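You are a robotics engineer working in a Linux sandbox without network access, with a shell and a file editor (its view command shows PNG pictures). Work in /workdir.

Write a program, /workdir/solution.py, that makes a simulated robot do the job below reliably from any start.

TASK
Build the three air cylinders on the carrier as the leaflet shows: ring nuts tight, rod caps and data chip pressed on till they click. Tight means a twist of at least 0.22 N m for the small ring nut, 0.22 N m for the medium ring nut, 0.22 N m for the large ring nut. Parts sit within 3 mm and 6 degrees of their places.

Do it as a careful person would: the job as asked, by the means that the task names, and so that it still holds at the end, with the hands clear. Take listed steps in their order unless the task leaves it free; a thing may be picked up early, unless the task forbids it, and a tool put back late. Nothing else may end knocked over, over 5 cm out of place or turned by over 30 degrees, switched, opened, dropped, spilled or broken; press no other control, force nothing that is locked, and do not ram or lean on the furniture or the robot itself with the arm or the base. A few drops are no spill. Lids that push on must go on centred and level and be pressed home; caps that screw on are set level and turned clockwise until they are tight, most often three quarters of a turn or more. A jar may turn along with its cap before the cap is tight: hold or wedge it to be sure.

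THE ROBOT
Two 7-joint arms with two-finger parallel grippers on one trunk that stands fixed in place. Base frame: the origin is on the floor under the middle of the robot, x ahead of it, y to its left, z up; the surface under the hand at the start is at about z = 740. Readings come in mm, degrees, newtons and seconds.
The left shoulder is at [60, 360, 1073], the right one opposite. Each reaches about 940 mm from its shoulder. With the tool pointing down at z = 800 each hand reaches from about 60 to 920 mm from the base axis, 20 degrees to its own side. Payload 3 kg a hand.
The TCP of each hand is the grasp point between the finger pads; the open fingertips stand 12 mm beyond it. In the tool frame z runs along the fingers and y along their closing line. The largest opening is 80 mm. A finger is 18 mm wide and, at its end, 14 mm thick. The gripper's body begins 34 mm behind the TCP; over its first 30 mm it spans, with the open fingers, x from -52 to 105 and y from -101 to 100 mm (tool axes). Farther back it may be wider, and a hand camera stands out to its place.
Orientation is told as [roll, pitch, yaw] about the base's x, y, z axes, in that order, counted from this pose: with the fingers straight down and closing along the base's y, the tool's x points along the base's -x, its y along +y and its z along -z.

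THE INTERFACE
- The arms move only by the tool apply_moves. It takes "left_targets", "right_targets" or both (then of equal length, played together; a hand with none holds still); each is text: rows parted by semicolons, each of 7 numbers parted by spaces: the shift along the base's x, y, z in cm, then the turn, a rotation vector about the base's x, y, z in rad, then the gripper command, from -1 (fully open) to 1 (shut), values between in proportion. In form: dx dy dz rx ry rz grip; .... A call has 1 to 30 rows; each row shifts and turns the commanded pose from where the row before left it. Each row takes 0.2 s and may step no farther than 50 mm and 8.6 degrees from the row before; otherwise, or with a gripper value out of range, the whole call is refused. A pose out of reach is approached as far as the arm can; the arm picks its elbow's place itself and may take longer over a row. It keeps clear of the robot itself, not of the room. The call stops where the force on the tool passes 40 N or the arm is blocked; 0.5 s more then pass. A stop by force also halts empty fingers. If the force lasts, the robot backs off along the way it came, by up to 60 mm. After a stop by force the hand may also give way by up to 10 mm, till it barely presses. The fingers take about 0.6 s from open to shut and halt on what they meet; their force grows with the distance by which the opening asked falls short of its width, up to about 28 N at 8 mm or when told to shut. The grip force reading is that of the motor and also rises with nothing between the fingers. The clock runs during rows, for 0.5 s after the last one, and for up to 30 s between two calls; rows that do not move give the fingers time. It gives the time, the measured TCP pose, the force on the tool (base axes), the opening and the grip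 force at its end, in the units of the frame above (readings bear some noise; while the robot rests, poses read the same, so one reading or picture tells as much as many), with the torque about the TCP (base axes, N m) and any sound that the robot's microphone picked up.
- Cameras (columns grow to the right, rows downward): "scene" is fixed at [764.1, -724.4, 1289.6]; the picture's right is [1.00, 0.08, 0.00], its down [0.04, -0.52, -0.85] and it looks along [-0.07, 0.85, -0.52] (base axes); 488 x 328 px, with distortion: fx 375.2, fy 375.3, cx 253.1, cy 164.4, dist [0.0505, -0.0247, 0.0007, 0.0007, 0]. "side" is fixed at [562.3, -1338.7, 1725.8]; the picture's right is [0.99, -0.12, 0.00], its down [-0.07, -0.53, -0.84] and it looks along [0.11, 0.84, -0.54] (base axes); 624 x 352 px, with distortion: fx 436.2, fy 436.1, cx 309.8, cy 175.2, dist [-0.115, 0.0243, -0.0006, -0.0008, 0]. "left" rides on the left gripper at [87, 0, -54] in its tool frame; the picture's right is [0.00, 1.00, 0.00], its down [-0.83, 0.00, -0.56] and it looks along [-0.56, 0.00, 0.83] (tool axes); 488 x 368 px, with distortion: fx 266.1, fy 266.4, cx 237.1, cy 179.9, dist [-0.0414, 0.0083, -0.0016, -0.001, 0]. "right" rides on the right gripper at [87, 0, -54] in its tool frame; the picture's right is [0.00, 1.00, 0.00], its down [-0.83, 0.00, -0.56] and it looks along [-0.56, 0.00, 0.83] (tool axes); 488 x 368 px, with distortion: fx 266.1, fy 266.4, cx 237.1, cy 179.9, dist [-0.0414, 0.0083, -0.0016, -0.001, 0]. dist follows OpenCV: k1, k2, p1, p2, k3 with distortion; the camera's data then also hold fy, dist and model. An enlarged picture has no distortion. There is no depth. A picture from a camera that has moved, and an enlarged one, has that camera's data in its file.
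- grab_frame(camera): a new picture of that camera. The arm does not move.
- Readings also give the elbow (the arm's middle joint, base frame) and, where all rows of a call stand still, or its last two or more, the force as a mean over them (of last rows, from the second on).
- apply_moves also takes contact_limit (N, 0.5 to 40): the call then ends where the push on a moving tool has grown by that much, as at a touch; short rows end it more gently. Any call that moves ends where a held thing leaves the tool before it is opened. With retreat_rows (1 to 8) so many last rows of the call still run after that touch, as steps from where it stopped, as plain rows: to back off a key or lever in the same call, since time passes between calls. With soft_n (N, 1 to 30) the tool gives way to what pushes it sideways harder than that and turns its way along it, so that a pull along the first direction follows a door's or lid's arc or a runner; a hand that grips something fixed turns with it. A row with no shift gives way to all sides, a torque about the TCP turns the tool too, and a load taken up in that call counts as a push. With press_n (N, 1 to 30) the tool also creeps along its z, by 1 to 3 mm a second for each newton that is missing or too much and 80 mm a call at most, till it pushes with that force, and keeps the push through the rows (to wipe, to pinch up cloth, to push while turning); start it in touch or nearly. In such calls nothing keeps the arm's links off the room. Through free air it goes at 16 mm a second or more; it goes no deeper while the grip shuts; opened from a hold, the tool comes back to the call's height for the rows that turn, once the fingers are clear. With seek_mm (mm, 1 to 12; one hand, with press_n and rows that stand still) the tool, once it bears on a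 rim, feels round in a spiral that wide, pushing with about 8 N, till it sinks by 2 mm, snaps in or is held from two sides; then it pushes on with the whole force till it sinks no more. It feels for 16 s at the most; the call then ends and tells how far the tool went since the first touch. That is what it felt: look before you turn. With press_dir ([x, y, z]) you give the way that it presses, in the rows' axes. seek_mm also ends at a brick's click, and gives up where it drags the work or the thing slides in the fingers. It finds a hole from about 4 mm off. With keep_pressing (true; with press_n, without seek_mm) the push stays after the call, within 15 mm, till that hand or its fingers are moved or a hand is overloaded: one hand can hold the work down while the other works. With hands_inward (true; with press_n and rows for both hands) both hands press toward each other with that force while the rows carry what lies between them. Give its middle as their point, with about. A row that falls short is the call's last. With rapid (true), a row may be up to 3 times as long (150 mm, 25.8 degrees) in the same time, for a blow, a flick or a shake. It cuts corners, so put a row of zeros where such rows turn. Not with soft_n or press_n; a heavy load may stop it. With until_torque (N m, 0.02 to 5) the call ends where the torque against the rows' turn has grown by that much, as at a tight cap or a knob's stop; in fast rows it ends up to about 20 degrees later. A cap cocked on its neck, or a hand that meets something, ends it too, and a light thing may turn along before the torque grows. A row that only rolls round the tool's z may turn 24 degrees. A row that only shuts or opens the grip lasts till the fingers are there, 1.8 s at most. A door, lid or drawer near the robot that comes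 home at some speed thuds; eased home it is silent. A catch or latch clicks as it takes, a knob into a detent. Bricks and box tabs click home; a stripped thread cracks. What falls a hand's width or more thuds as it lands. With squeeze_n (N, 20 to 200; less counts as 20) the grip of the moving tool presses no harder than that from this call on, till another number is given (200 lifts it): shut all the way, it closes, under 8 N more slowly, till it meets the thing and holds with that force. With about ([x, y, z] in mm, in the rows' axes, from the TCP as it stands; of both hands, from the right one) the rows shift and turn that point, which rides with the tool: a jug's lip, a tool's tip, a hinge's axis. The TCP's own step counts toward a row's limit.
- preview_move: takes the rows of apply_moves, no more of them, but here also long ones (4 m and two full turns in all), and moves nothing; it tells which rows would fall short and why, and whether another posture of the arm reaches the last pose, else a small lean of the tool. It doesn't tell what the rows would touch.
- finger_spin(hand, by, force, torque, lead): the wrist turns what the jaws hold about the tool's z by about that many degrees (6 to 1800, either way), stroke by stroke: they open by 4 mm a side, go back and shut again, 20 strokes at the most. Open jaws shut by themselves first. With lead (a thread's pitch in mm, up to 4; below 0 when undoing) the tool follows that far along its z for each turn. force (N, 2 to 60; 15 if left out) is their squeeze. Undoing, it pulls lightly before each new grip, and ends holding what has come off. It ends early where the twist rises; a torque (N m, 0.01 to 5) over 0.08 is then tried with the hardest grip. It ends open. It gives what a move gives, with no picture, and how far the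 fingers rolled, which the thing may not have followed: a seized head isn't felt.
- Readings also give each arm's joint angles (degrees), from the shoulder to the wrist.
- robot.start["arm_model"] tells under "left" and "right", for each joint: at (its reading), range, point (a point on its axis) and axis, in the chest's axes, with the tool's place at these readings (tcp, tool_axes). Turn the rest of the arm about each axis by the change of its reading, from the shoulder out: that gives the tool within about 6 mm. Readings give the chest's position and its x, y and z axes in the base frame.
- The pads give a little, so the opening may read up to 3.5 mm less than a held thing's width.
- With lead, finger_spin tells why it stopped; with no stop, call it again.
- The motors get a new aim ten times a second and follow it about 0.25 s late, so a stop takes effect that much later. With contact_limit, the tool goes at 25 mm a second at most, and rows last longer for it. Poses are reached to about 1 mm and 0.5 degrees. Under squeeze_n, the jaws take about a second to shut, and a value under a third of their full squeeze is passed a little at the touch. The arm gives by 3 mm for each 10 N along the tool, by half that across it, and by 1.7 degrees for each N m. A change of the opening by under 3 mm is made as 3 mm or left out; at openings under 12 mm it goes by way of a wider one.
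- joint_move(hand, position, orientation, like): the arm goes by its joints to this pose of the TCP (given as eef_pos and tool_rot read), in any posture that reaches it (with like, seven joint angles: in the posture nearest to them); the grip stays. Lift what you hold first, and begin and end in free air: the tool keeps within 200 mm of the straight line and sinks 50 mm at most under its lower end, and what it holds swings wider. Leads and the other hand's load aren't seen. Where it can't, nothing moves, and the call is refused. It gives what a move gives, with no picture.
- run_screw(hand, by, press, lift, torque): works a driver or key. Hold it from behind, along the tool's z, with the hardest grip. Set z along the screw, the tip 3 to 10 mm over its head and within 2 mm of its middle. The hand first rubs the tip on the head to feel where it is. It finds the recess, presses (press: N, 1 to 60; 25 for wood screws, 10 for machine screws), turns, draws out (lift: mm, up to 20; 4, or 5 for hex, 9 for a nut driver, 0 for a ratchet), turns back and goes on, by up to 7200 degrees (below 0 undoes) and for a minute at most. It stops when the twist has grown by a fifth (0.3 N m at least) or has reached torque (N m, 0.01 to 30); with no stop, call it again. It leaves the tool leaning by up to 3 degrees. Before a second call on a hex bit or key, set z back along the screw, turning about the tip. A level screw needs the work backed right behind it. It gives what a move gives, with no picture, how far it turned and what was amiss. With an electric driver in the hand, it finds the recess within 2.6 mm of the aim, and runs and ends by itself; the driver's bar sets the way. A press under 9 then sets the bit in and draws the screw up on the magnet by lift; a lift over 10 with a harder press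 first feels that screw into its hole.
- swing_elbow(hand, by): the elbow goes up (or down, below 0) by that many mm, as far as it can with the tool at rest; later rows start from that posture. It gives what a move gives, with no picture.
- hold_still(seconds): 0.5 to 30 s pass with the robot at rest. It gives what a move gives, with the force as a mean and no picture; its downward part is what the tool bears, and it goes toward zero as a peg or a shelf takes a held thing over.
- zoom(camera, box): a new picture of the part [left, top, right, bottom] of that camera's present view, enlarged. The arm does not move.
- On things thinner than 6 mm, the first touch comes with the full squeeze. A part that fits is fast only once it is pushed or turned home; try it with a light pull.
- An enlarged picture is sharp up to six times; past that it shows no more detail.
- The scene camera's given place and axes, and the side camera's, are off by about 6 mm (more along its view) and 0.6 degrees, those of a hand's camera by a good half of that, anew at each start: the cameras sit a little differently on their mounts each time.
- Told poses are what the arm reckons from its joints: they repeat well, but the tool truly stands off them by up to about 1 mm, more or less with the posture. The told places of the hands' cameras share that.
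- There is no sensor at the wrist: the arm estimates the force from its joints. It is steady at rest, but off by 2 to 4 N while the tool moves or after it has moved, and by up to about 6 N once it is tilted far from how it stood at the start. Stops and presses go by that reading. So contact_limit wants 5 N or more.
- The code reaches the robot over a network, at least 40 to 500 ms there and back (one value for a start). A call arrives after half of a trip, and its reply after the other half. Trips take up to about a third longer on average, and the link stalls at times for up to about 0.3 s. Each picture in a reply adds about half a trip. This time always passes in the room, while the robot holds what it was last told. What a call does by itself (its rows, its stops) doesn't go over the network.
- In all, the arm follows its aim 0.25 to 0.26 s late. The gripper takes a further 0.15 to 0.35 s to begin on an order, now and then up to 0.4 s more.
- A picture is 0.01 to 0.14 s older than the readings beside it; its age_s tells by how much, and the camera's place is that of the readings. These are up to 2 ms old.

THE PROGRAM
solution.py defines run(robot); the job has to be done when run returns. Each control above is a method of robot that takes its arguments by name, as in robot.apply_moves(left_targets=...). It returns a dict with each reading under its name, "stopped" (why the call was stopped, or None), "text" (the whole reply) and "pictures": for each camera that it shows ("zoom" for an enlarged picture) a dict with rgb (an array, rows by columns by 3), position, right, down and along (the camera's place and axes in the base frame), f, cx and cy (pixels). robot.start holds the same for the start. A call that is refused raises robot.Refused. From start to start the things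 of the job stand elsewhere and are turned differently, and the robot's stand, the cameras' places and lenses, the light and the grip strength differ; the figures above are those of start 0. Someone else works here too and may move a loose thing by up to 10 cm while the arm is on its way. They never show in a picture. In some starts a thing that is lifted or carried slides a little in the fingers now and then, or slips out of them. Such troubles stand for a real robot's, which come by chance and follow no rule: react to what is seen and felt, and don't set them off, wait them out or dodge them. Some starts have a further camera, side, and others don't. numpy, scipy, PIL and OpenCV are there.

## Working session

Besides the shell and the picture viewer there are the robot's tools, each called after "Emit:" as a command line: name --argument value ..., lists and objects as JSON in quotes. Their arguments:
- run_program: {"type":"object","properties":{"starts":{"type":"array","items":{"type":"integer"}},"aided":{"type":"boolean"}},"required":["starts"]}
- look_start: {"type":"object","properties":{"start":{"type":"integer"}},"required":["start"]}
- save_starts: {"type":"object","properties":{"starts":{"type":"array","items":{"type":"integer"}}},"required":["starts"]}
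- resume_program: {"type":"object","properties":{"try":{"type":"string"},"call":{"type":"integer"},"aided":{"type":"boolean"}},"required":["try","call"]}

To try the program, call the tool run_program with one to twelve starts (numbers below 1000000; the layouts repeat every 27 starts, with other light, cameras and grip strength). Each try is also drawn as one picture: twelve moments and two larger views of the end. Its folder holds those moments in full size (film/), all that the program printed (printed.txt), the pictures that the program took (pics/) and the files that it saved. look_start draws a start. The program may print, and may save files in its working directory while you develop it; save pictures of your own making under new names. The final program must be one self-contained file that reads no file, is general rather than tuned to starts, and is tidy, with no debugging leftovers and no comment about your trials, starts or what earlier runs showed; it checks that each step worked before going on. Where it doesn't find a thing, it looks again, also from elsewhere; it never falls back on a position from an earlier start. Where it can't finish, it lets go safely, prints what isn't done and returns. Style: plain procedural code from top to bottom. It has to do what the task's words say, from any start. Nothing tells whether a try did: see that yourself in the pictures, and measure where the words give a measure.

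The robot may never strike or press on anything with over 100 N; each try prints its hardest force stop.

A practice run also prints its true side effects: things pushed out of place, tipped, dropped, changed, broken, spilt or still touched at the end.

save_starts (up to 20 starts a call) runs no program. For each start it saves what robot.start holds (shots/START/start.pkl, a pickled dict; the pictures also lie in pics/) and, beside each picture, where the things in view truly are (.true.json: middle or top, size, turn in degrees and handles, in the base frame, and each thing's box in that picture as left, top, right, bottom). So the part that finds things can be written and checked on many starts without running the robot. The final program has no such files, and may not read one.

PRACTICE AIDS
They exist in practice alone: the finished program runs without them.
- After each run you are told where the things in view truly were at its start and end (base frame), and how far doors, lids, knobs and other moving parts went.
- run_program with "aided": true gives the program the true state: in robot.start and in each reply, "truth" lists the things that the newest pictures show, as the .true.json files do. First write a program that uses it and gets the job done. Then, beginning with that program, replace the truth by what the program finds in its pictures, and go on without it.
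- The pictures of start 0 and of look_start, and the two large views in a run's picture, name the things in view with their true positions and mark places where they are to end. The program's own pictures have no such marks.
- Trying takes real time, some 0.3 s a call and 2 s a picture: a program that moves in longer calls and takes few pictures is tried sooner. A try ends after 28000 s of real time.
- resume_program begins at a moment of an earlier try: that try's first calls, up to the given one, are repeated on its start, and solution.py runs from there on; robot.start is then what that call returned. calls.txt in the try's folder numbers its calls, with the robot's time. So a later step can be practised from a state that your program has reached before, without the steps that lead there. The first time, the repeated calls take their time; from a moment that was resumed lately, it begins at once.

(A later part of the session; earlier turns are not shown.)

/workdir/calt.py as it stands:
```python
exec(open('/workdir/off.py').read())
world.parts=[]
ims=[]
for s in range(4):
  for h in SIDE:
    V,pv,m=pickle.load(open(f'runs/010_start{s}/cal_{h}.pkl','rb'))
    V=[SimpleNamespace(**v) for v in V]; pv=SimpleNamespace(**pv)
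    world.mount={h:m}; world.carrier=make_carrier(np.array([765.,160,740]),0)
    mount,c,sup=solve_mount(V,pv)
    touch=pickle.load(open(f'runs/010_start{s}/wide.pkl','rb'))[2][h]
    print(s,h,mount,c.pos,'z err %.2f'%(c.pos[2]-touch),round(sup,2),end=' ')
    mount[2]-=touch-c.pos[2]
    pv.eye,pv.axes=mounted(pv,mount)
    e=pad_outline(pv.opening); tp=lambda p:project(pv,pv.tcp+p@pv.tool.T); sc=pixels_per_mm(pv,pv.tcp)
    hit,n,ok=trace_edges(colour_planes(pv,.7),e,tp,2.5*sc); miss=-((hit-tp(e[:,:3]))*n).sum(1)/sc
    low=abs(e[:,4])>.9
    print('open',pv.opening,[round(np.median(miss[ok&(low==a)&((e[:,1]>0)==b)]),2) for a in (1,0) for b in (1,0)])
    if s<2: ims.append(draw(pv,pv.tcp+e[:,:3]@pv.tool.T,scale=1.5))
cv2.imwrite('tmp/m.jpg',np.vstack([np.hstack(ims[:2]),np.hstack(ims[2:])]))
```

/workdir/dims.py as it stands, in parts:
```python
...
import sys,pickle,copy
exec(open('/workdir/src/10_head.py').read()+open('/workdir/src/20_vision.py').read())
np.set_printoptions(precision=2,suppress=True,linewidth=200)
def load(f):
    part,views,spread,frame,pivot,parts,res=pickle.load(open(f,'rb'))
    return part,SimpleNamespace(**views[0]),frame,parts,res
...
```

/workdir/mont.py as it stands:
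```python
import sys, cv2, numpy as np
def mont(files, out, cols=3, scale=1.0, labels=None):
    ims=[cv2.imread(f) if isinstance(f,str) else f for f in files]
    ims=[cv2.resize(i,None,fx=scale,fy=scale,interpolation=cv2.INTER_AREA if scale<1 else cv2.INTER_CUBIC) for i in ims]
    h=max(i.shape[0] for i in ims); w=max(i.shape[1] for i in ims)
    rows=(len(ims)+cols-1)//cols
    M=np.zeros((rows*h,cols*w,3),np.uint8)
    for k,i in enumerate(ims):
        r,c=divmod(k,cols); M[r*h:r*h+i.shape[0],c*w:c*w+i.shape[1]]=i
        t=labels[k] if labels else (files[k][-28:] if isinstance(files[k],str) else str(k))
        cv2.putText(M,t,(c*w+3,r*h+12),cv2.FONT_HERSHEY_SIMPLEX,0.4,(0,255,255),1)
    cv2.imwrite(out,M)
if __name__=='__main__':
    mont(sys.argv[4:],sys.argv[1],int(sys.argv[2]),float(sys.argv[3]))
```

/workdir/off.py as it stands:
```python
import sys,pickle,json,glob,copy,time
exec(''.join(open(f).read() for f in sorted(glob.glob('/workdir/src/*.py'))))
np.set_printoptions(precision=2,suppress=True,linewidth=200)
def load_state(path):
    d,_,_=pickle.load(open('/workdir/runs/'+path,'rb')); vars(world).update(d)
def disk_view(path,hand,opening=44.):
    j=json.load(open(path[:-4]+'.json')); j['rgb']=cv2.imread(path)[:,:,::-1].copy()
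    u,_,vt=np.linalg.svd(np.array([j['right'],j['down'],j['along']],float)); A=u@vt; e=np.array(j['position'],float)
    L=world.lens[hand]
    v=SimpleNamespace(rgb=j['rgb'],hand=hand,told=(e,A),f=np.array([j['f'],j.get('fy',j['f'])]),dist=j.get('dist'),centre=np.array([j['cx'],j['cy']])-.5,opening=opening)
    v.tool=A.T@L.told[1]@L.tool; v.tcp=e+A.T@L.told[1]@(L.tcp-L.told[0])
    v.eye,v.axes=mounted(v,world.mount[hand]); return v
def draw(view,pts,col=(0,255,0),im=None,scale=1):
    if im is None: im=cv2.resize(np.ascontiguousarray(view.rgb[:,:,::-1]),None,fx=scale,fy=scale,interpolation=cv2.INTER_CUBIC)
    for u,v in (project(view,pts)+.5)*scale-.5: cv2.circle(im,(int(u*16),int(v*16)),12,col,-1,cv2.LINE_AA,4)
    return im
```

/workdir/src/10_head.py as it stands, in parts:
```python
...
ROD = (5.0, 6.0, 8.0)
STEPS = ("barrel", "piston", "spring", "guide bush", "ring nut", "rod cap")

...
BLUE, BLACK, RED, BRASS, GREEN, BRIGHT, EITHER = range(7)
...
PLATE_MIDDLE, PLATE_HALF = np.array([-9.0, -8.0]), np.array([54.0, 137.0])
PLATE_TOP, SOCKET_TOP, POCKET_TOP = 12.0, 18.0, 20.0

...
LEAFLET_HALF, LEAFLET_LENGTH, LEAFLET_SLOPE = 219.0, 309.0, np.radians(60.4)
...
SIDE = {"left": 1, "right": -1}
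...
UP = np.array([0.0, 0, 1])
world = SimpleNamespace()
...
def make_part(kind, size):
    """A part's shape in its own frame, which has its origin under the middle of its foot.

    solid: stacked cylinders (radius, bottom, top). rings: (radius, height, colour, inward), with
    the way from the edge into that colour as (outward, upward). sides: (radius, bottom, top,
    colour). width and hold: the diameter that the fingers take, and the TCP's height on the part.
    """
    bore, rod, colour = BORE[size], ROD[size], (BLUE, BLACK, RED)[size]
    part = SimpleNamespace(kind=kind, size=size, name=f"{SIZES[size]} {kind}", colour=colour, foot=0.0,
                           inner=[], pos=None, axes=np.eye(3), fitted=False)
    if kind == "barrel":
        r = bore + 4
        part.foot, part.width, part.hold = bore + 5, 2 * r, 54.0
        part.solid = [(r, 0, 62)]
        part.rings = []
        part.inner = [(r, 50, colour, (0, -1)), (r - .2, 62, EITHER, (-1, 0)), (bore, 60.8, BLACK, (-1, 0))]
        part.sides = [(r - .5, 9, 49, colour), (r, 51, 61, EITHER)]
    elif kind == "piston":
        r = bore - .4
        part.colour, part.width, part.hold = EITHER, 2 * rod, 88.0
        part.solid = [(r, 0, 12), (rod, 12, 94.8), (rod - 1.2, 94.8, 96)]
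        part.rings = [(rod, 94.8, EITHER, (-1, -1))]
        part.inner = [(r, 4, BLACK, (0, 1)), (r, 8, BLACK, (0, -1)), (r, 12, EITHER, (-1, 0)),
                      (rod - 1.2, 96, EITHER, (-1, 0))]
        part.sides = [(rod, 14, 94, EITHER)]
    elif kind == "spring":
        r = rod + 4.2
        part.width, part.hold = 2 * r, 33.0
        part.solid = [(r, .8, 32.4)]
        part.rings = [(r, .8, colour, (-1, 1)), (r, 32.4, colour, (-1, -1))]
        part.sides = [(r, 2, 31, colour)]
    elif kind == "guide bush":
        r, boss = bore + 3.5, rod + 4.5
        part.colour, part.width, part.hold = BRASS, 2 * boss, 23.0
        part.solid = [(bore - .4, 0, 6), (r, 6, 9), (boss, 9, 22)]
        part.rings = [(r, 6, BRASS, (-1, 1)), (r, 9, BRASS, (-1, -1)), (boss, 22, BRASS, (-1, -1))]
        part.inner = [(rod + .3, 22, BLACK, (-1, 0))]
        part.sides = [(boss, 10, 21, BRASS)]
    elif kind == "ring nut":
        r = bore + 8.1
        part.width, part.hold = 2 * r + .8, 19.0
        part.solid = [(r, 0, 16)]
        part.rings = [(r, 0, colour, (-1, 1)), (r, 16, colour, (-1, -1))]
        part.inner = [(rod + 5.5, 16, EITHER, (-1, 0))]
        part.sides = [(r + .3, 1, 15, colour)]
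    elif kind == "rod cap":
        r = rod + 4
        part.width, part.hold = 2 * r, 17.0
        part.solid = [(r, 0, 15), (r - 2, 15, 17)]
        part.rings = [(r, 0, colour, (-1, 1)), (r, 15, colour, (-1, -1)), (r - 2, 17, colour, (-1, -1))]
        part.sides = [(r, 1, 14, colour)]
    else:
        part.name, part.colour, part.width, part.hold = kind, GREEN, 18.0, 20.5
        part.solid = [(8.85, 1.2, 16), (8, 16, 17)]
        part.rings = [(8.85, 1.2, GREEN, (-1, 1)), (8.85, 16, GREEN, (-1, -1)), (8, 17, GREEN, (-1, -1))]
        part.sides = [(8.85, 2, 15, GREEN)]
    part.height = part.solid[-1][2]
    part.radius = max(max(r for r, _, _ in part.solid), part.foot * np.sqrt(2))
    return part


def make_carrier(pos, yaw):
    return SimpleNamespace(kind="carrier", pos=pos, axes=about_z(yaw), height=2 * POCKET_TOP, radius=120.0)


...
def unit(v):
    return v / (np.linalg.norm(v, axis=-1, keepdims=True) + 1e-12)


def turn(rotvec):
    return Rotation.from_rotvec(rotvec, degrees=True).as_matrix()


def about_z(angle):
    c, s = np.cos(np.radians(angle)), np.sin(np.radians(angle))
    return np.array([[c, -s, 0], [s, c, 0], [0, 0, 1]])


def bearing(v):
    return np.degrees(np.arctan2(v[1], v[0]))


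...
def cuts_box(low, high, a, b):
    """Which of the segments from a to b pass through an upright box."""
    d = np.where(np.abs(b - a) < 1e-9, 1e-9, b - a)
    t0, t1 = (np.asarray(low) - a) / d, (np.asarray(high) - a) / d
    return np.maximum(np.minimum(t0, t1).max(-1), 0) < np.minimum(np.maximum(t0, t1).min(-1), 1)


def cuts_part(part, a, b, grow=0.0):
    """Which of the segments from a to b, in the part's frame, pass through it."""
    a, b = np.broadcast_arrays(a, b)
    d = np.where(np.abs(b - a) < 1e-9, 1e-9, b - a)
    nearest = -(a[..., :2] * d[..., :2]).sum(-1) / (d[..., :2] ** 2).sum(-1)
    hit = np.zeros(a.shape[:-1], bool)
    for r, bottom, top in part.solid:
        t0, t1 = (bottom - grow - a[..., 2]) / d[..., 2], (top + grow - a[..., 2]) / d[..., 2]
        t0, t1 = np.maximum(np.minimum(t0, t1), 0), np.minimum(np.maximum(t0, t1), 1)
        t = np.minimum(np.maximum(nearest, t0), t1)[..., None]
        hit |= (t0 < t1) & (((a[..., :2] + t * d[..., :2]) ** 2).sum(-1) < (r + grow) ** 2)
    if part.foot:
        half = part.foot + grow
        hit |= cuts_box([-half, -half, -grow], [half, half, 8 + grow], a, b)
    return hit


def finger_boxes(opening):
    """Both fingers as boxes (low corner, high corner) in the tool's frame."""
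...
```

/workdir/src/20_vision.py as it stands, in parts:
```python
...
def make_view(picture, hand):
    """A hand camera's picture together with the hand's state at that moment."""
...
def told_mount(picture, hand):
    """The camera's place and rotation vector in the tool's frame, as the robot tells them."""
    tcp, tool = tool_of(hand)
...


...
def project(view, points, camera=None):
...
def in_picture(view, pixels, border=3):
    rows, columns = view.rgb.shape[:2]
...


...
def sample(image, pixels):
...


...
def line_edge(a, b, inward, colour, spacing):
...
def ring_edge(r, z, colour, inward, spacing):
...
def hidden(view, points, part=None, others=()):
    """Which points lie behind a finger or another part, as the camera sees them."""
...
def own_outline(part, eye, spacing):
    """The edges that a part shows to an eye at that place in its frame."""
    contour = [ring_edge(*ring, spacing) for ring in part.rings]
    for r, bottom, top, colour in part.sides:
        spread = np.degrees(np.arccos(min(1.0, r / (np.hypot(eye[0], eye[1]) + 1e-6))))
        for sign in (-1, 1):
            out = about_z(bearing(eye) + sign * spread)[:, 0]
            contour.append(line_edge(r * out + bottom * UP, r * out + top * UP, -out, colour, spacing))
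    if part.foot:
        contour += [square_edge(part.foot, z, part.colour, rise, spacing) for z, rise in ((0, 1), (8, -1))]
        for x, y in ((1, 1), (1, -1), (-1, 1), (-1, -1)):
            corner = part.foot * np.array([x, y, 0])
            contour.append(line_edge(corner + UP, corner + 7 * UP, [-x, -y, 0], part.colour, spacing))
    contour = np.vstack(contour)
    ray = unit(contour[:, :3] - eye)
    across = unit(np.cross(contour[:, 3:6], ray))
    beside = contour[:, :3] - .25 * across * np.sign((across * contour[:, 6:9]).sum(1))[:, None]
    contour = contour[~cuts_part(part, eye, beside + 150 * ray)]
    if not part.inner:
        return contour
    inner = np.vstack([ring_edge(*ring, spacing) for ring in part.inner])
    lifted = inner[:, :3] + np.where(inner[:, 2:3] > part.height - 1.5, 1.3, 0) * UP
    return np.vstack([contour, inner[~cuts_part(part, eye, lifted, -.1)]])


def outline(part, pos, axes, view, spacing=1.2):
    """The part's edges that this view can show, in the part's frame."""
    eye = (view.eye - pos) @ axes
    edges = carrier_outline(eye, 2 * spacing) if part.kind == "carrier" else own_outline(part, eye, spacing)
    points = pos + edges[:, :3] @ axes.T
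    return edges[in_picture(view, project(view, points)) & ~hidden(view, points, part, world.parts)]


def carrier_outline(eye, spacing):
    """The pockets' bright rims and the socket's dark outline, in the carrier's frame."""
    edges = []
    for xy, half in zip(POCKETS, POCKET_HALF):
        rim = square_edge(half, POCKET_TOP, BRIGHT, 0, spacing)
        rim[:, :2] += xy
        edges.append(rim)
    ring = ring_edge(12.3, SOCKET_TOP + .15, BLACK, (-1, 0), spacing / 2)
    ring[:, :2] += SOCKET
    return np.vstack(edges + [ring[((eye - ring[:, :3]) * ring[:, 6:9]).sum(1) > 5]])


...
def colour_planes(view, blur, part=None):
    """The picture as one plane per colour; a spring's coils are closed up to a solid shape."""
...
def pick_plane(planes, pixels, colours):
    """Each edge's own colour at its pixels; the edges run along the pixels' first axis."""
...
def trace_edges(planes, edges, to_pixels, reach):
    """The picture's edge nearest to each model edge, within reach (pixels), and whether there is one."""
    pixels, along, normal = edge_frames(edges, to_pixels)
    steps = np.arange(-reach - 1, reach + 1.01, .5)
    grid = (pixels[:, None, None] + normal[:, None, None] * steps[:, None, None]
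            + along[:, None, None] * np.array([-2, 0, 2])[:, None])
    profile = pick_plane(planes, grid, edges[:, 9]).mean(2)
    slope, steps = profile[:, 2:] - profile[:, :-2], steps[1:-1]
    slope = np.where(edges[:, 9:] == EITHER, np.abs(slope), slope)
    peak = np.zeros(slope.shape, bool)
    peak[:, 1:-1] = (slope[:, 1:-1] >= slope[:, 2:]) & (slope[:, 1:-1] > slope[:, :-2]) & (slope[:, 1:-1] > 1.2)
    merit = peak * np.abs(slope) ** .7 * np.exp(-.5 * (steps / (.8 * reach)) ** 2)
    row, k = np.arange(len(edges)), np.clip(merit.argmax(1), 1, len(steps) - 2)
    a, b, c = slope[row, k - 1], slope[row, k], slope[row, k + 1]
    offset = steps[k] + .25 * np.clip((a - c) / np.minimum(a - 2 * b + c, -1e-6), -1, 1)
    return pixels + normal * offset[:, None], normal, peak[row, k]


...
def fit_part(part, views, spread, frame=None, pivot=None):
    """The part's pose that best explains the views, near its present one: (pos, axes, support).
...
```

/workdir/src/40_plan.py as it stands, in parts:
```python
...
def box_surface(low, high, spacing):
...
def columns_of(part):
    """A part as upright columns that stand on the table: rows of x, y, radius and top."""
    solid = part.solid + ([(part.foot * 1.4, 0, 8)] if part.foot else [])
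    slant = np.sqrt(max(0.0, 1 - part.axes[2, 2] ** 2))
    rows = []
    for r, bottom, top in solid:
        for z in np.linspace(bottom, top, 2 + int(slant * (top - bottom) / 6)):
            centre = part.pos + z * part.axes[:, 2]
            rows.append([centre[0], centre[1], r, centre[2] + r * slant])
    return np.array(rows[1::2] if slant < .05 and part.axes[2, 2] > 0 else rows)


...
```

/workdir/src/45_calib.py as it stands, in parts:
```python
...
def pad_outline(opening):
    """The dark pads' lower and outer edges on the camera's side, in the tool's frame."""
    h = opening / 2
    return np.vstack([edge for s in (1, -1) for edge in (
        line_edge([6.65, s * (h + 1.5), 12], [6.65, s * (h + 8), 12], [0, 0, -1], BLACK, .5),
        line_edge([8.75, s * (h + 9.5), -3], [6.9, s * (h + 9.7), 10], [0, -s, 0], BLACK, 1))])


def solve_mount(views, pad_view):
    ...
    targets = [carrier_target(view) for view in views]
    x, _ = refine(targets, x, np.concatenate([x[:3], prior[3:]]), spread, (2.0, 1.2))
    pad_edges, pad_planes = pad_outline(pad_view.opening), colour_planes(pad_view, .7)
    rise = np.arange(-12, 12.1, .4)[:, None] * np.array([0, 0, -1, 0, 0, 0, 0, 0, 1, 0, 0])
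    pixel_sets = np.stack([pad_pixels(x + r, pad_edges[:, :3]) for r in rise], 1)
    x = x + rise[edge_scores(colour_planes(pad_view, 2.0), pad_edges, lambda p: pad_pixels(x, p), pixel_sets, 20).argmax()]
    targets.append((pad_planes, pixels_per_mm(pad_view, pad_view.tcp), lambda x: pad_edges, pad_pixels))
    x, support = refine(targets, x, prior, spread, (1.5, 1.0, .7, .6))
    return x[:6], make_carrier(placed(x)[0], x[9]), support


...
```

View /workdir/tmp/m.jpg

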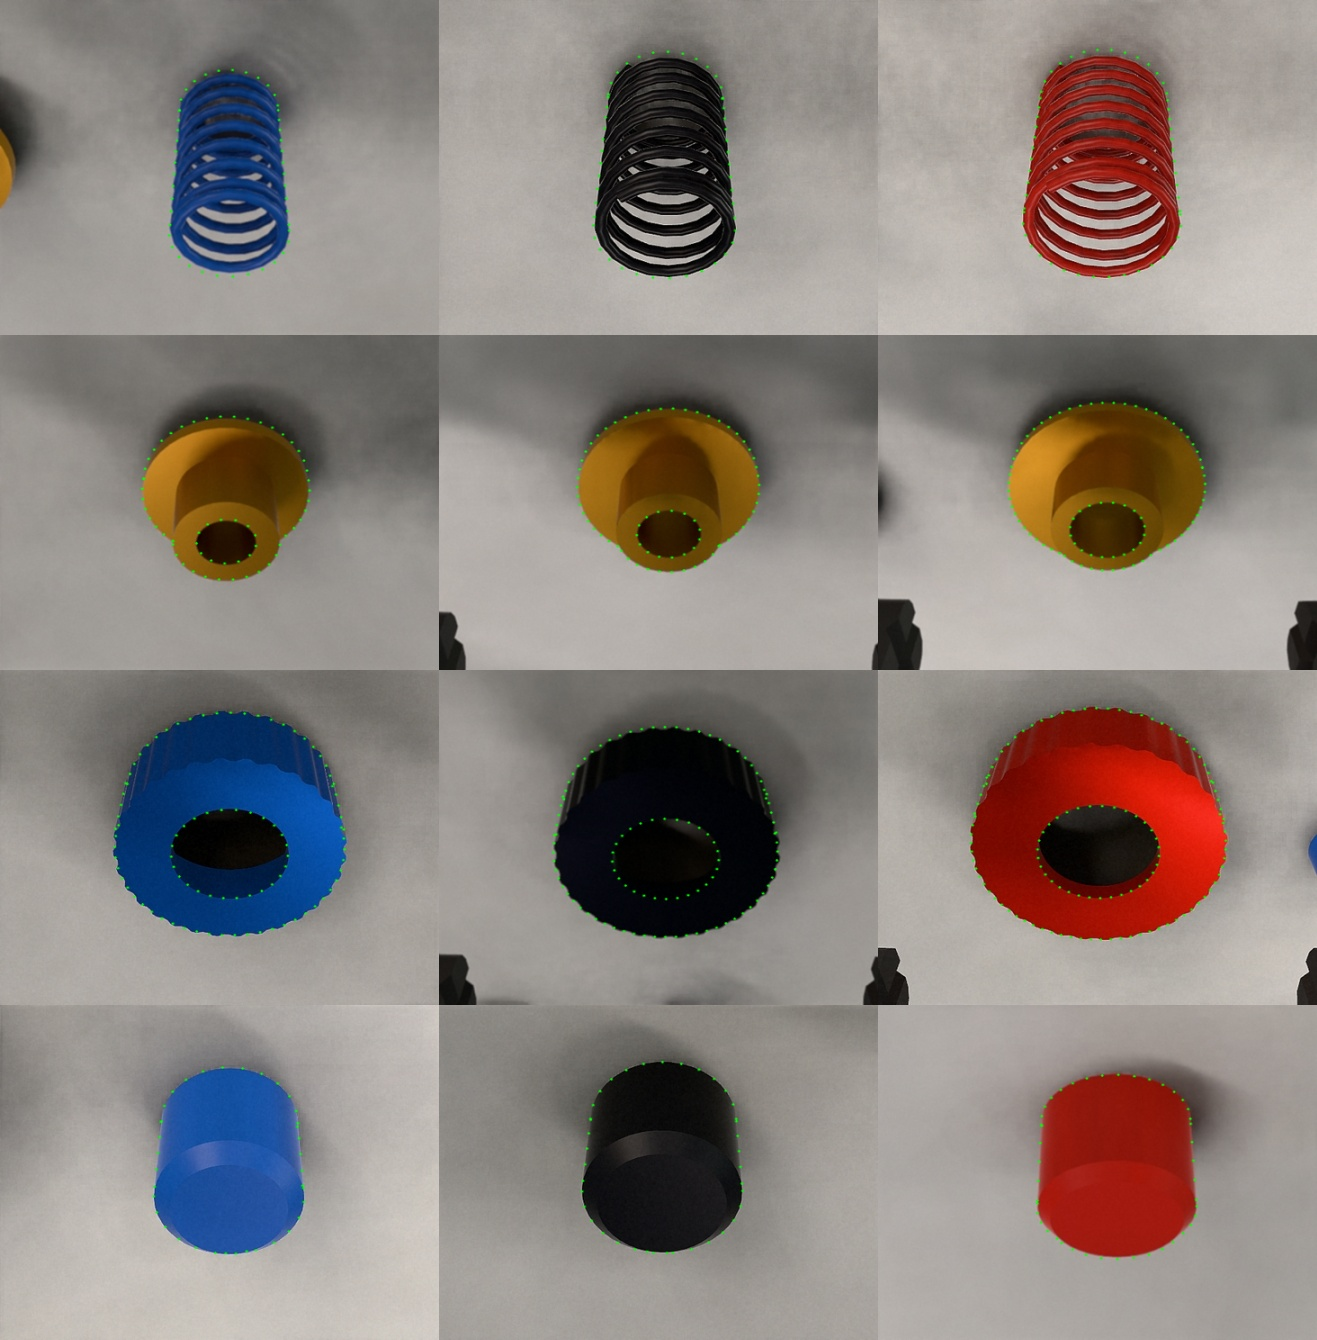

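```bash
cd /workdir && python3 - <<'EOF'
p='/workdir/src/10_head.py'; s=open(p).read()
a=s.index('    if kind == "barrel":'); b=s.index('    part.height = part.solid')
s=s[:a]+'''    if kind == "barrel":
        r = bore + 4
        part.foot, part.width, part.hold = bore + 4.9, 2 * r, 54.0
        part.solid = [(r - .4, 0, 50), (r, 50, 62)]
        part.rings = []
        part.inner = [(r - .3, 50, colour, (0, -1)), (r - .27, 62, EITHER, (-1, 0)), (bore - .1, 60.8, BLACK, (-1, 0))]
        part.sides = [(r - .4, 11, 49, colour), (r + .15, 51, 61, EITHER)]
    elif kind == "piston":
        r = bore - .4
        part.colour, part.width, part.hold = EITHER, 2 * rod, 88.0
        part.solid = [(r, 0, 12), (rod - .08, 12, 94.8), (rod - 1.25, 94.8, 96)]
        part.rings = [(rod - .08, 94.8, EITHER, (-1, -1))]
        part.inner = [(r + .4, 5.6, BLACK, (0, 1)), (r, 7.9, BLACK, (0, -1)), (r + .1, 12.2, EITHER, (-1, 0)),
                      (rod - 1.25, 96, EITHER, (-1, 0))]
        part.sides = [(rod - .08, 14, 94, EITHER)]
    elif kind == "spring":
        r = rod + 4.05
        part.width, part.hold = 2 * r, 33.0
        part.solid = [(r, 2.2, 32.2)]
        part.rings = [(r, 2.2, colour, (-1, 1)), (r, 32.2, colour, (-1, -1))]
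        part.sides = [(r, 3, 31, colour)]
    elif kind == "guide bush":
        r, boss = bore + 3.25, rod + 4.42
        part.colour, part.width, part.hold = BRASS, 2 * boss, 23.0
        part.solid = [(bore - .4, 0, 6), (r, 6, 9), (boss, 9, 22)]
        part.rings = [(r, 6, BRASS, (-1, 1)), (r, 9, BRASS, (-1, -1)), (boss, 22, BRASS, (-1, -1))]
        part.inner = [(rod + .25, 22.1, BLACK, (-1, 0))]
        part.sides = [(boss, 10, 21, BRASS)]
    elif kind == "ring nut":
        r = bore + 8.2
        part.width, part.hold = 2 * r + .6, 21.0
        part.solid = [(r, .5, 16)]
        part.rings = [(r, .5, colour, (-1, 1)), (r, 16, colour, (-1, -1))]
        part.inner = [(rod + 5.6, 16.1, EITHER, (-1, 0))]
        part.sides = [(r + .05, 1, 15, colour)]
    elif kind == "rod cap":
        r = rod + 3.96
        part.width, part.hold = 2 * r, 17.0
        part.solid = [(r, 0, 15), (r - 1.8, 15, 17)]
        part.rings = [(r, 0, colour, (-1, 1)), (r, 15, colour, (-1, -1)), (r - 1.8, 17, colour, (-1, -1))]
        part.sides = [(r, 1, 14, colour)]
    else:
        part.name, part.colour, part.width, part.hold = kind, GREEN, 18.0, 20.5
        part.solid = [(8.93, 1.2, 16), (8.2, 16, 17)]
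        part.rings = [(8.93, 1.2, GREEN, (-1, 1)), (8.93, 16, GREEN, (-1, -1)), (8.2, 17, GREEN, (-1, -1))]
        part.sides = [(8.93, 2, 15, GREEN)]
'''+s[b:]
s=s.replace("PLATE_TOP, SOCKET_TOP, POCKET_TOP = 12.0, 18.0, 20.0","PLATE_TOP, SOCKET_TOP, POCKET_TOP = 12.0, 18.5, 20.4")
s=s.replace('STEPS = (','FOOT_TOP = 10.0\nSTEPS = (').replace("[half, half, 8 + grow]","[half, half, FOOT_TOP + grow]").replace("cuts_box([-half, -half, -grow]","cuts_box([-half, -half, .9 - grow]")
open(p,'w').write(s)
p='/workdir/src/20_vision.py'; s=open(p).read()
s=s.replace("((0, 1), (8, -1))","((.9, 1), (FOOT_TOP, -1))").replace("corner + UP, corner + 7 * UP","corner + 1.5 * UP, corner + 9 * UP").replace("SOCKET_TOP + .15","SOCKET_TOP")
open(p,'w').write(s)
p='/workdir/src/40_plan.py'; s=open(p).read()
s=s.replace("(part.foot * 1.4, 0, 8)","(part.foot * 1.4, 0, FOOT_TOP)")
open(p,'w').write(s)
p='/workdir/src/45_calib.py'; s=open(p).read()
s=s.replace("[6.65, s * (h + 1.5), 12], [6.65, s * (h + 8), 12]","[7.5, s * (h + 1.5), 10.6], [7.5, s * (h + 8), 10.6]").replace("[8.75, s * (h + 9.5), -3], [6.9, s * (h + 9.7), 10]","[8.75, s * (h + 9.5), -3], [7.6, s * (h + 9.6), 9]")
open(p,'w').write(s)
EOF
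python3 calt.py | sed 's/np.float64//g' | cut -c1-150; python3 tri.py | tail -19; sed -i 's/739.35/739.95/g' dims2.py; python3 dims2.py | grep -v '^  ' | sed 's/np.float64//g'
```

```text
0 left [ 88.34  -1.51 -57.88 -26.47 -26.92  87.06] [765.92 160.47 740.15] z err 0.05 1.0 open 44.1 [(0.04), (0.03), (-0.09), (0.02)]
0 right [ 80.05   0.24 -48.84 -26.51 -26.96  87.22] [765.83 159.77 740.1 ] z err 0.30 0.96 open 44.1 [(0.24), (0.23), (0.04), (0.18)]
1 left [ 91.69   1.5  -52.94 -26.94 -27.44  86.69] [765.91 160.18 739.95] z err -0.05 0.99 open 44.1 [(-0.04), (0.0), (-0.01), (-0.12)]
1 right [ 86.5    2.47 -51.66 -26.87 -27.09  86.89] [766.14 159.34 740.07] z err 0.17 1.0 open 44.1 [(0.15), (0.15), (-0.08), (0.07)]
2 left [ 86.49   1.37 -56.01 -27.   -26.71  86.59] [765.86 160.05 739.89] z err 0.19 1.0 open 43.9 [(0.13), (0.16), (-0.1), (0.11)]
2 right [ 82.73  -1.21 -52.56 -26.23 -26.82  87.29] [765.64 159.6  739.94] z err 0.14 0.98 open 43.9 [(0.13), (0.09), (0.16), (0.14)]
3 left [ 83.62   1.01 -48.5  -26.41 -26.32  86.92] [765.78 160.24 740.02] z err 0.12 0.99 open 43.9 [(0.07), (0.07), (-0.17), (0.36)]
3 right [ 91.09  -1.52 -60.17 -26.72 -27.05  87.37] [765.69 159.55 739.47] z err -0.23 0.99 open 43.9 [(-0.14), (-0.18), (0.25), (0.04)]
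data chip            left [620.73 139.58 740.02] [0.73 0.58 0.12] 1.0
small barrel         left [729.93 348.69 739.85] [-0.07 -0.31 -0.05] 0.85
medium barrel        right [809.72 -77.94 740.06] [-0.28  0.06  0.16] 0.92
large barrel         right [730.09 -54.93 740.26] [0.09 0.07 0.36] 0.9
small piston         right [664.59 -43.02 740.08] [-0.41 -0.02  0.18] 0.94
medium piston        left [574.08 393.61 739.83] [ 0.08  0.61 -0.07] 0.91
large piston         left [614.94 300.79 740.18] [-0.06 -0.21  0.28] 0.88
small spring         left [734.93 576.85 740.25] [-0.07 -0.15  0.35] 0.68
medium spring        right [ 610.49 -136.94  740.03] [-0.51  0.06  0.13] 0.81
large spring         right [573.6  -81.2  739.88] [-0.4  -0.2  -0.02] 0.92
small guide bush     left [759.35 525.64 740.37] [ 0.35 -0.36  0.47] 0.98
medium guide bush    left [844.07 375.47 739.89] [ 0.07  0.47 -0.01] 0.96
large guide bush     left [827.97 451.65 740.04] [-0.03  0.65  0.14] 0.96
small ring nut       right [ 795.51 -168.17  740.03] [-0.49  0.83  0.13] 0.96
medium ring nut      left [659.39 549.84 740.1 ] [ 0.39 -0.16  0.2 ] 0.72
large ring nut       right [ 682.58 -257.4   740.15] [ 0.58 -0.4   0.25] 0.91
small rod cap        right [ 683.3  -193.37  740.23] [0.3  0.63 0.33] 1.0
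medium rod cap       right [ 790.2  -250.29  740.09] [ 0.2  -0.29  0.19] 0.87
large rod cap        left [912.89 559.16 739.96] [0.89 1.16 0.06] 0.96
data chip 1.0 [(0.18), (0.14), (0.16)]
small barrel 0.86 [(-0.12), (-0.22), (-0.37)]
medium barrel 0.91 [(0.05), (-0.03), (0.12)]
large barrel 0.87 [(0.46), (0.01), (0.49)]
small piston 0.93 [(0.21), (0.0), (-0.23)]
medium piston 0.9 [(-0.2), (0.02), (-0.14)]
large piston 0.87 [(0.08), (-0.25), (0.05)]
small spring 0.66 [(-0.5), (-0.08), (0.26)]
medium spring 0.79 [(0.09), (0.62), (-0.44)]
large spring 0.91 [(-0.06), (0.61), (-0.32)]
small guide bush 0.86 [(0.57), (0.82), (0.52)]
medium guide bush 0.97 [(0.07), (0.28), (-0.11)]
large guide bush 0.97 [(0.33), (0.15), (0.19)]
small ring nut 0.96 [(0.31), (0.35), (0.61)]
medium ring nut 0.72 [(-0.03), (0.24), (0.25)]
large ring nut 0.87 [(0.13), (0.13), (0.08)]
small rod cap 1.0 [(0.28), (0.25), (0.21)]
medium rod cap 0.84 [(-0.18), (0.0), (0.23)]
large rod cap 0.96 [(-0.63), (-0.31), (-0.34)]
```

```bash
cd /workdir && python3 - <<'EOF'
exec(open('/workdir/off.py').read())
from mont import mont
W,M,_,truth=pickle.load(open('runs/010_start3/wide.pkl','rb'))
mont([np.ascontiguousarray(v['rgb'][:,:,::-1]) for v in W],'tmp/m.jpg',3,1.1,[str(v['tcp']) for v in W])
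EOF
```

```text
(no output)
```

View /workdir/tmp/m.jpg

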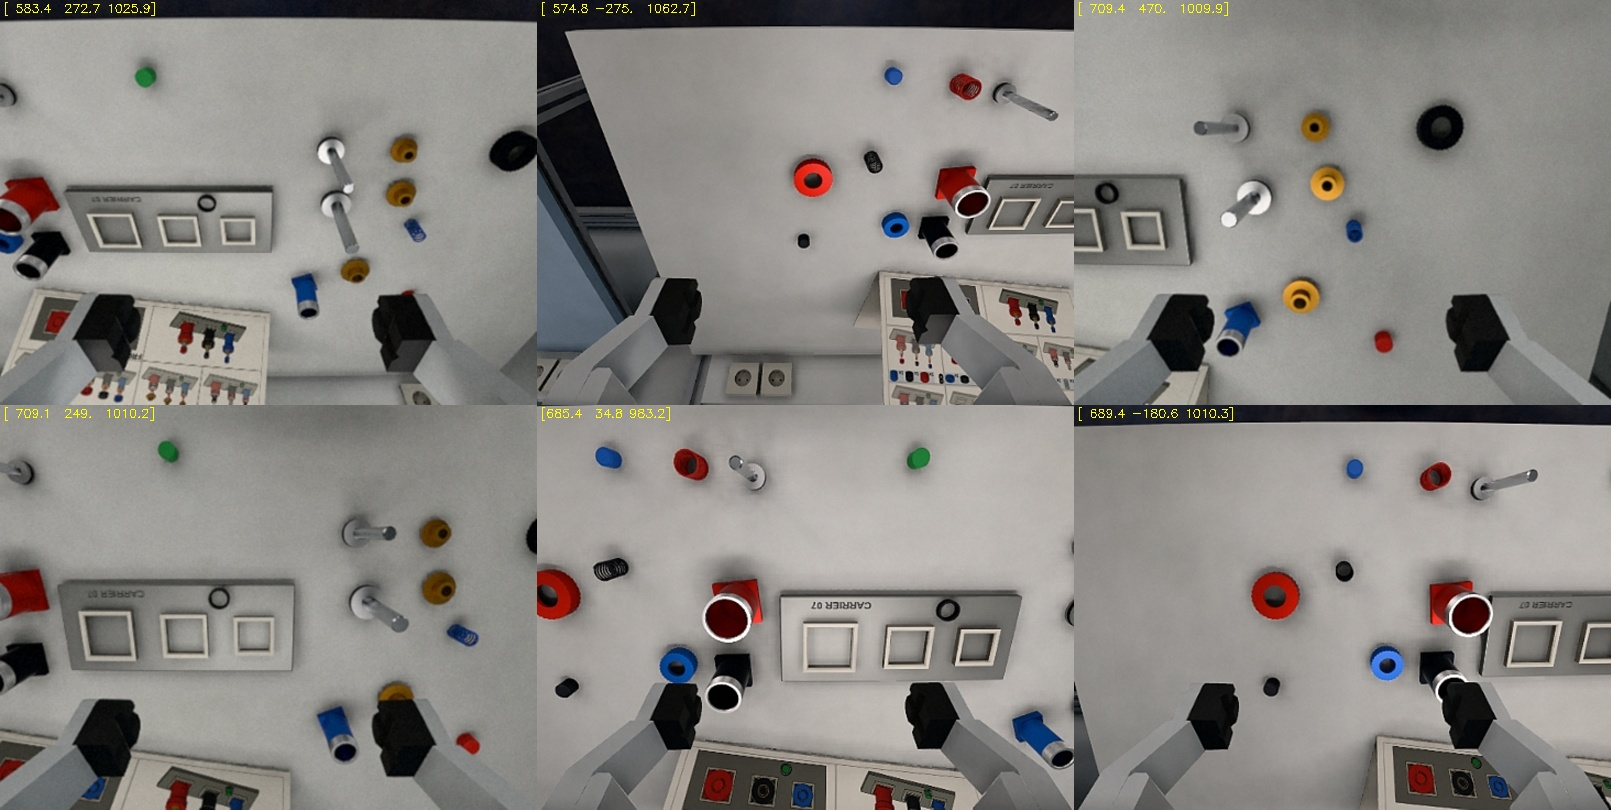

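```bash
cd /workdir && python3 - <<'EOF'
p='/workdir/src/10_head.py'; s=open(p).read()
s=s.replace('''def make_carrier(pos, yaw):
    return SimpleNamespace(kind="carrier", pos=pos, axes=about_z(yaw), height=2 * POCKET_TOP, radius=120.0)
''','''def make_fixture(kind, pos, yaw):
    """The carrier or the leaflet."""
    return SimpleNamespace(kind=kind, pos=pos, axes=about_z(yaw), height=2 * POCKET_TOP, radius=120.0, fitted=False)
''')
open(p,'w').write(s)
p='/workdir/src/45_calib.py'; s=open(p).read()
s=s.replace('make_carrier(','make_fixture("carrier", ')
open(p,'w').write(s)
p='/workdir/src/20_vision.py'; s=open(p).read()
a=s.index('def outline(part'); b=s.index('def carrier_outline')
s=s[:a]+'''def shown_edges(part, eye, spacing):
    if part.kind == "carrier":
        return carrier_outline(eye, 2 * spacing)
    return leaflet_outline(3 * spacing) if part.kind == "leaflet" else own_outline(part, eye, spacing)


def outline(part, pos, axes, view, spacing=1.2):
    """The part's edges that this view can show, in the part's frame."""
    edges = shown_edges(part, (view.eye - pos) @ axes, spacing)
    points = pos + edges[:, :3] @ axes.T
    seen = in_picture(view, project(view, points)) & ~hidden(view, points, part, world.parts)
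    if part.fitted:
        seen &= points[:, 2] > world.carrier.pos[2] + POCKET_TOP
    return edges[seen]


def leaflet_outline(spacing):
    """The dark panel and the coloured figures in the leaflet's lowest row, in its frame."""
    corners = np.array([[11, -14, 0], [11, -196, 0], [82, -196, 0], [82, -14, 0]], float)
    edges = [line_edge(a, b, corners.mean(0) - (a + b) / 2, BLACK, 2 * spacing)
             for a, b in zip(corners, np.roll(corners, 1, 0))]
    for up, left, r, colour in ((50, -45, 13, BLUE), (50, -159, 18, RED), (55, 146, 9, BLUE), (50, 67, 11, RED)):
        edges.append(ring_edge(r, 0, colour, (-1, 0), spacing))
        edges[-1][:, :2] += up, left
    edges, lean = np.vstack(edges), turn([0, -np.degrees(LEAFLET_SLOPE), 0])
    edges[:, :9] = (edges[:, :9].reshape(-1, 3) @ lean.T).reshape(-1, 9)
    return edges


'''+s[b:]
open(p,'w').write(s)
EOF
sed -i 's/make_carrier(/make_fixture("carrier",/' calt.py tri.py x7.py
cat > src/47_survey.py <<'EOF'
# ---------------------------------------------------------------- finding things

def table_spots(xs, ys, step):
    x, y = np.meshgrid(np.arange(*xs, step), np.arange(*ys, step))
    return np.stack([x.ravel(), y.ravel(), np.full(x.size, world.table)], 1)


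def open_picture(view):
    """1 where the picture shows the table's scene, 0 where the fingers cover it."""
    mask = np.ones(view.rgb.shape[:2], np.float32)
    for low, high in finger_boxes(view.opening):
        corners = box_surface(np.array(low) - 1.5, np.array(high) + 1.5, 99)
        pixels = project(view, view.tcp + corners @ view.tool.T).astype(np.int32)
        cv2.fillConvexPoly(mask, cv2.convexHull(pixels), 0)
    return cv2.copyMakeBorder(mask[2:-2, 2:-2], 2, 2, 2, 2, cv2.BORDER_CONSTANT, value=0)


def scan(view, edges, eye, spots, yaws, gap):
    """How well the view bears the edges out at each spot, turned there by its yaw."""
    across = unit(np.cross(edges[:, 3:6], edges[:, :3] - eye))
    across *= np.where((across * edges[:, 6:9]).sum(1) < 0, -gap, gap)[:, None]
    pairs = np.stack([edges[:, :3] + across, edges[:, :3] - across], 1).astype(np.float32)
    planes, mask = colour_planes(view, .5), open_picture(view)
    contrast = .3 * np.percentile(planes[..., BRIGHT], 70)
    scores, keep = np.zeros(len(spots)), np.arange(len(spots))
    for stride in (max(1, len(edges) // 11), 1):
        colours = edges[::stride, 9]
        x, y, z = np.moveaxis(pairs[::stride, :, None], -1, 0)
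        for some in np.array_split(keep, 1 + len(keep) * len(colours) // 150000):
            c, s = np.cos(np.radians(yaws[some])), np.sin(np.radians(yaws[some]))
            pixels = project(view, np.stack([x * c - y * s, x * s + y * c, z + 0 * c], -1) + spots[some])
            values = pick_plane(planes, pixels, colours)
            step = (values[:, 0] - values[:, 1]) / contrast
            step = np.where(colours[:, None] == EITHER, np.abs(step), step)
            scores[some] = (np.tanh(step) * sample(mask, pixels[:, 0])).mean(0)
        if stride > 1:
            keep = np.argsort(-scores)[:max(1500, len(spots) // 25)]
            scores[:] = 0
    return scores


def find_fixture(kind, views, xs, step):
    """The carrier or the leaflet, or None if the views do not show it."""
    spots, turns = table_spots(xs, (-300, 550), step), np.arange(-30, 31, step / 2)
    spots, yaws = np.repeat(spots, len(turns), 0), np.tile(turns, len(spots))
    thing, eye = make_fixture(kind, spots[0], 0), np.array([-300.0, 0, 330])
    scores = [scan(view, shown_edges(thing, eye, 4), eye, spots, yaws, .5 * step) for view in views]
    best = max(((s.max(), s.argmax(), i) for i, s in enumerate(scores)))
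    thing = make_fixture(kind, spots[best[1]], yaws[best[1]])
    thing.pos, thing.axes, support = fit_part(thing, [views[best[2]]], (4, 4, .01, .01, .01, 1.5))
    print(kind, best, support)
    return thing if best[0] > .1 else None


def proposals(view, part, spots):
    """The likeliest places of an upright part in a view: (score, place)."""
    stand_in, eye = make_part(part.kind, part.size), np.array([220.0, 0, 330])
    stand_in.foot = 0.0
    edges = own_outline(stand_in, eye, 4.0 if part.radius > 14 else 2.5)
    scores = scan(view, edges, eye, spots, bearing((view.eye - spots).T), 1.2 if part.kind == "piston" else 2.0)
    found = []
    for _ in range(3):
        best = scores.argmax()
        found.append((scores[best], spots[best]))
        scores[np.linalg.norm(spots - spots[best], axis=1) < 22] = 0
    return found


EOF
cat > sv1.py <<'EOF'
exec(open('/workdir/off.py').read())
from tr import truth
world.table=740.; world.parts=[]
for s in map(int,sys.argv[1:]):
    S=pickle.load(open(f'shots/{s}/start.pkl','rb')); world.reply=S
    world.mount={h:told_mount(S['pictures'][h],h) for h in SIDE}
    V=[make_view(S['pictures'][h],h) for h in SIDE]
    t=time.time(); c=find_fixture('carrier',V,(600,920),4.); t1=time.time(); l=find_fixture('leaflet',V,(760,1100),6.)
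    print(s,c and (c.pos,round(bearing(c.axes[:,0]),1)),l and (l.pos,round(bearing(l.axes[:,0]),1)),round(t1-t,1),round(time.time()-t1,1))
EOF
cat tr.py; python3 sv1.py 0 1 2 7
```

```text
import json,glob,pickle,numpy as np
def truth(i):
    d={}
    for f in glob.glob(f'/workdir/shots/{i}/pics/*.true.json'):
        for t in json.load(open(f))['things']: d[t['name']]=t
    return d
carrier (np.float64(0.6341757774353027), np.int64(291446), 1) 0.9368421052631579
leaflet (np.float64(0.49692097306251526), np.int64(70029), 1) 0.9236641221374046
0 (array([764.16, 167.79, 740.  ]), np.float64(0.1)) (array([926.2 ,  46.51, 740.  ]), np.float64(15.7)) 2.6 0.8
carrier (np.float64(0.8336604833602905), np.int64(286517), 0) 1.0
leaflet (np.float64(0.36708495020866394), np.int64(88019), 0) 0.6941176470588235
1 (array([767.78, 160.72, 740.  ]), np.float64(-0.1)) (array([942.24, 139.13, 740.  ]), np.float64(-5.9)) 2.6 0.8
carrier (np.float64(0.49997204542160034), np.int64(286486), 0) 0.9929824561403509
leaflet (np.float64(0.3479700982570648), np.int64(72370), 0) 0.4921875
2 (array([763.24, 157.94, 740.  ]), np.float64(-0.3)) (array([922.23,  63.48, 740.  ]), np.float64(-17.9)) 2.5 0.9
carrier (np.float64(0.5734578967094421), np.int64(291477), 0) 1.0
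leaflet (np.float64(0.5490648746490479), np.int64(108160), 0) 0.6516129032258065
7 (array([766.39, 166.86, 740.  ]), np.float64(-0.1)) (array([880.14, 242.64, 740.  ]), np.float64(0.8)) 3.1 1.0
```

```bash
cd /workdir && python3 - <<'EOF'
p='/workdir/src/20_vision.py'; s=open(p).read()
s=s.replace('''    peak = np.zeros(slope.shape, bool)
    peak[:, 1:-1] = (slope[:, 1:-1] >= slope[:, 2:]) & (slope[:, 1:-1] > slope[:, :-2]) & (slope[:, 1:-1] > 1.2)
''','''    grain = np.median(np.abs(planes[::7, 1::7] - planes[::7, :-1:7]), (0, 1))
    floor = np.maximum(1.2, 4 * grain)[edges[:, 9].astype(int), None]
    peak = np.zeros(slope.shape, bool)
    peak[:, 1:-1] = (slope[:, 1:-1] >= slope[:, 2:]) & (slope[:, 1:-1] > slope[:, :-2]) & (slope[:, 1:-1] > floor)
''')
s=s.replace('''    edges, lean = np.vstack(edges), turn''','''    edges.append(line_edge([1, -210, 0], [1, 210, 0], [1, 0, 0], BRIGHT, 4 * spacing))
    edges, lean = np.vstack(edges), turn''')
open(p,'w').write(s)
p='/workdir/src/47_survey.py'; s=open(p).read()
a=s.index('def find_fixture'); b=s.index('def proposals')
s=s[:a]+'''def find_fixture(kind, views, xs, step):
    """The carrier or the leaflet, or None if the views do not show it."""
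    spots, turns = table_spots(xs, (-300, 550), step), np.arange(-30, 31, step / 2)
    spots, yaws = np.repeat(spots, len(turns), 0), np.tile(turns, len(spots))
    thing, eye = make_fixture(kind, spots[0], 0), np.array([-300.0, 0, 330])
    scores = sum(scan(view, shown_edges(thing, eye, 4), eye, spots, yaws, .5 * step) for view in views)
    thing = make_fixture(kind, spots[scores.argmax()], yaws[scores.argmax()])
    thing.pos, thing.axes, support = fit_part(thing, views, (5, 5, .01, .01, .01, 2))
    return thing if scores.max() > .25 and support > .4 else None


'''+s[b:]
s+='''def recognise(view, part, place):
    """Tries the part near that place in a close-up: (support, pos, axes)."""
    spots = table_spots(place[0] + np.array([-24, 25]), place[1] + np.array([-24, 25]), 1.5)
    trial = make_part(part.kind, part.size)
    trial.name, trial.pos = part.name, proposals(view, part, spots)[0][1]
    pos, axes, support = fit_part(trial, [view], (1.2, 1.2, .01, .01, .01, 23 if part.foot else .01))
    return support, pos, axes


'''
open(p,'w').write(s)
EOF
cat > sv2.py <<'EOF'
exec(open('/workdir/off.py').read())
D,old=pickle.load(open('tmp/tri.pkl','rb')); world.table=740.; world.parts=[]
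allp=[make_part(p.kind,p.size) for p in old]
for o in old:
    for v in D[o.name][:2]:
        t=time.time()
        r=sorted([(recognise(v,p,o.pos)[0],p.name) for p in allp if p.colour==o.colour or {p.colour,o.colour}=={BLACK,EITHER}],reverse=True)
        q=make_part(o.kind,o.size); q.pos=o.pos+v.tool[:,1]*(2*o.radius+6); q.axes=o.axes
        print(f'{o.name:18s}',' '.join(f'{n}:{s:.2f}' for s,n in r[:3]),'| empty %.2f'%fit_part(q,[v],(2,2,.01,.01,.01,.01))[2],round(time.time()-t,1))
EOF
python3 sv2.py
```

```text
data chip          data chip:1.00 | empty 0.00 0.1
data chip          data chip:1.00 | empty 0.00 0.1
small barrel       small barrel:0.81 small rod cap:0.20 small spring:0.19 | empty 0.00 0.3
small barrel       small barrel:0.92 small ring nut:0.19 small spring:0.15 | empty 0.00 0.3
medium barrel      medium barrel:0.90 medium rod cap:0.36 medium ring nut:0.33 | empty 0.11 0.6
medium barrel      medium barrel:0.92 medium rod cap:0.31 small piston:0.29 | empty 0.00 0.6
large barrel       large barrel:0.90 large ring nut:0.17 large rod cap:0.15 | empty 0.07 0.4
large barrel       large barrel:0.92 large spring:0.21 large rod cap:0.20 | empty 0.00 0.3
small piston       small piston:0.97 medium piston:0.43 medium rod cap:0.39 | empty 0.13 0.6
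small piston       small piston:0.91 medium spring:0.38 medium piston:0.33 | empty 0.00 0.7
medium piston      medium piston:0.92 small piston:0.46 medium rod cap:0.43 | empty 0.06 0.7
medium piston      medium piston:0.89 medium rod cap:0.46 small piston:0.46 | empty 0.05 0.7
large piston       large piston:0.91 small piston:0.42 medium piston:0.41 | empty 0.06 0.7
large piston       large piston:0.89 medium spring:0.61 medium rod cap:0.55 | empty 0.11 0.7
small spring       small spring:0.94 small rod cap:0.51 small ring nut:0.21 | empty 0.00 0.4
small spring       small spring:0.97 small rod cap:0.61 small ring nut:0.24 | empty 0.00 0.4
medium spring      medium spring:0.97 medium rod cap:0.69 small piston:0.54 | empty 0.00 0.7
medium spring      medium spring:0.87 medium rod cap:0.75 small piston:0.50 | empty 0.00 0.7
large spring       large spring:0.97 large rod cap:0.68 large ring nut:0.26 | empty 0.00 0.4
large spring       large spring:0.87 large rod cap:0.74 large ring nut:0.19 | empty 0.00 0.4
small guide bush   small guide bush:0.98 medium guide bush:0.22 large guide bush:0.14 | empty 0.00 0.2
small guide bush   small guide bush:0.97 medium guide bush:0.18 large guide bush:0.14 | empty 0.00 0.2
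medium guide bush  medium guide bush:0.96 small guide bush:0.26 large guide bush:0.18 | empty 0.00 0.2
medium guide bush  medium guide bush:0.96 small guide bush:0.28 large guide bush:0.18 | empty 0.00 0.2
large guide bush   large guide bush:0.96 small guide bush:0.28 medium guide bush:0.28 | empty 0.00 0.2
large guide bush   large guide bush:0.95 medium guide bush:0.26 small guide bush:0.21 | empty 0.00 0.2
small ring nut     small ring nut:0.97 small spring:0.25 small barrel:0.20 | empty 0.00 0.4
small ring nut     small ring nut:0.98 small barrel:0.27 small rod cap:0.24 | empty 0.00 0.4
medium ring nut    medium ring nut:0.88 large piston:0.28 medium spring:0.25 | empty 0.00 0.6
medium ring nut    medium ring nut:0.94 medium piston:0.30 medium spring:0.29 | empty 0.00 0.6
large ring nut     large ring nut:0.95 large rod cap:0.23 large spring:0.22 | empty 0.00 0.4
large ring nut     large ring nut:0.90 large spring:0.29 large barrel:0.12 | empty 0.00 0.4
small rod cap      small rod cap:1.00 small spring:0.58 small barrel:0.24 | empty 0.00 0.4
small rod cap      small rod cap:1.00 small spring:0.57 small barrel:0.22 | empty 0.00 0.4
medium rod cap     medium rod cap:1.00 medium spring:0.39 medium barrel:0.24 | empty 0.00 0.6
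medium rod cap     medium rod cap:1.00 medium spring:0.39 medium barrel:0.28 | empty 0.00 0.7
large rod cap      large rod cap:1.00 large spring:0.46 large barrel:0.29 | empty 0.00 0.4
large rod cap      large rod cap:1.00 large spring:0.42 large ring nut:0.21 | empty 0.00 0.4
```

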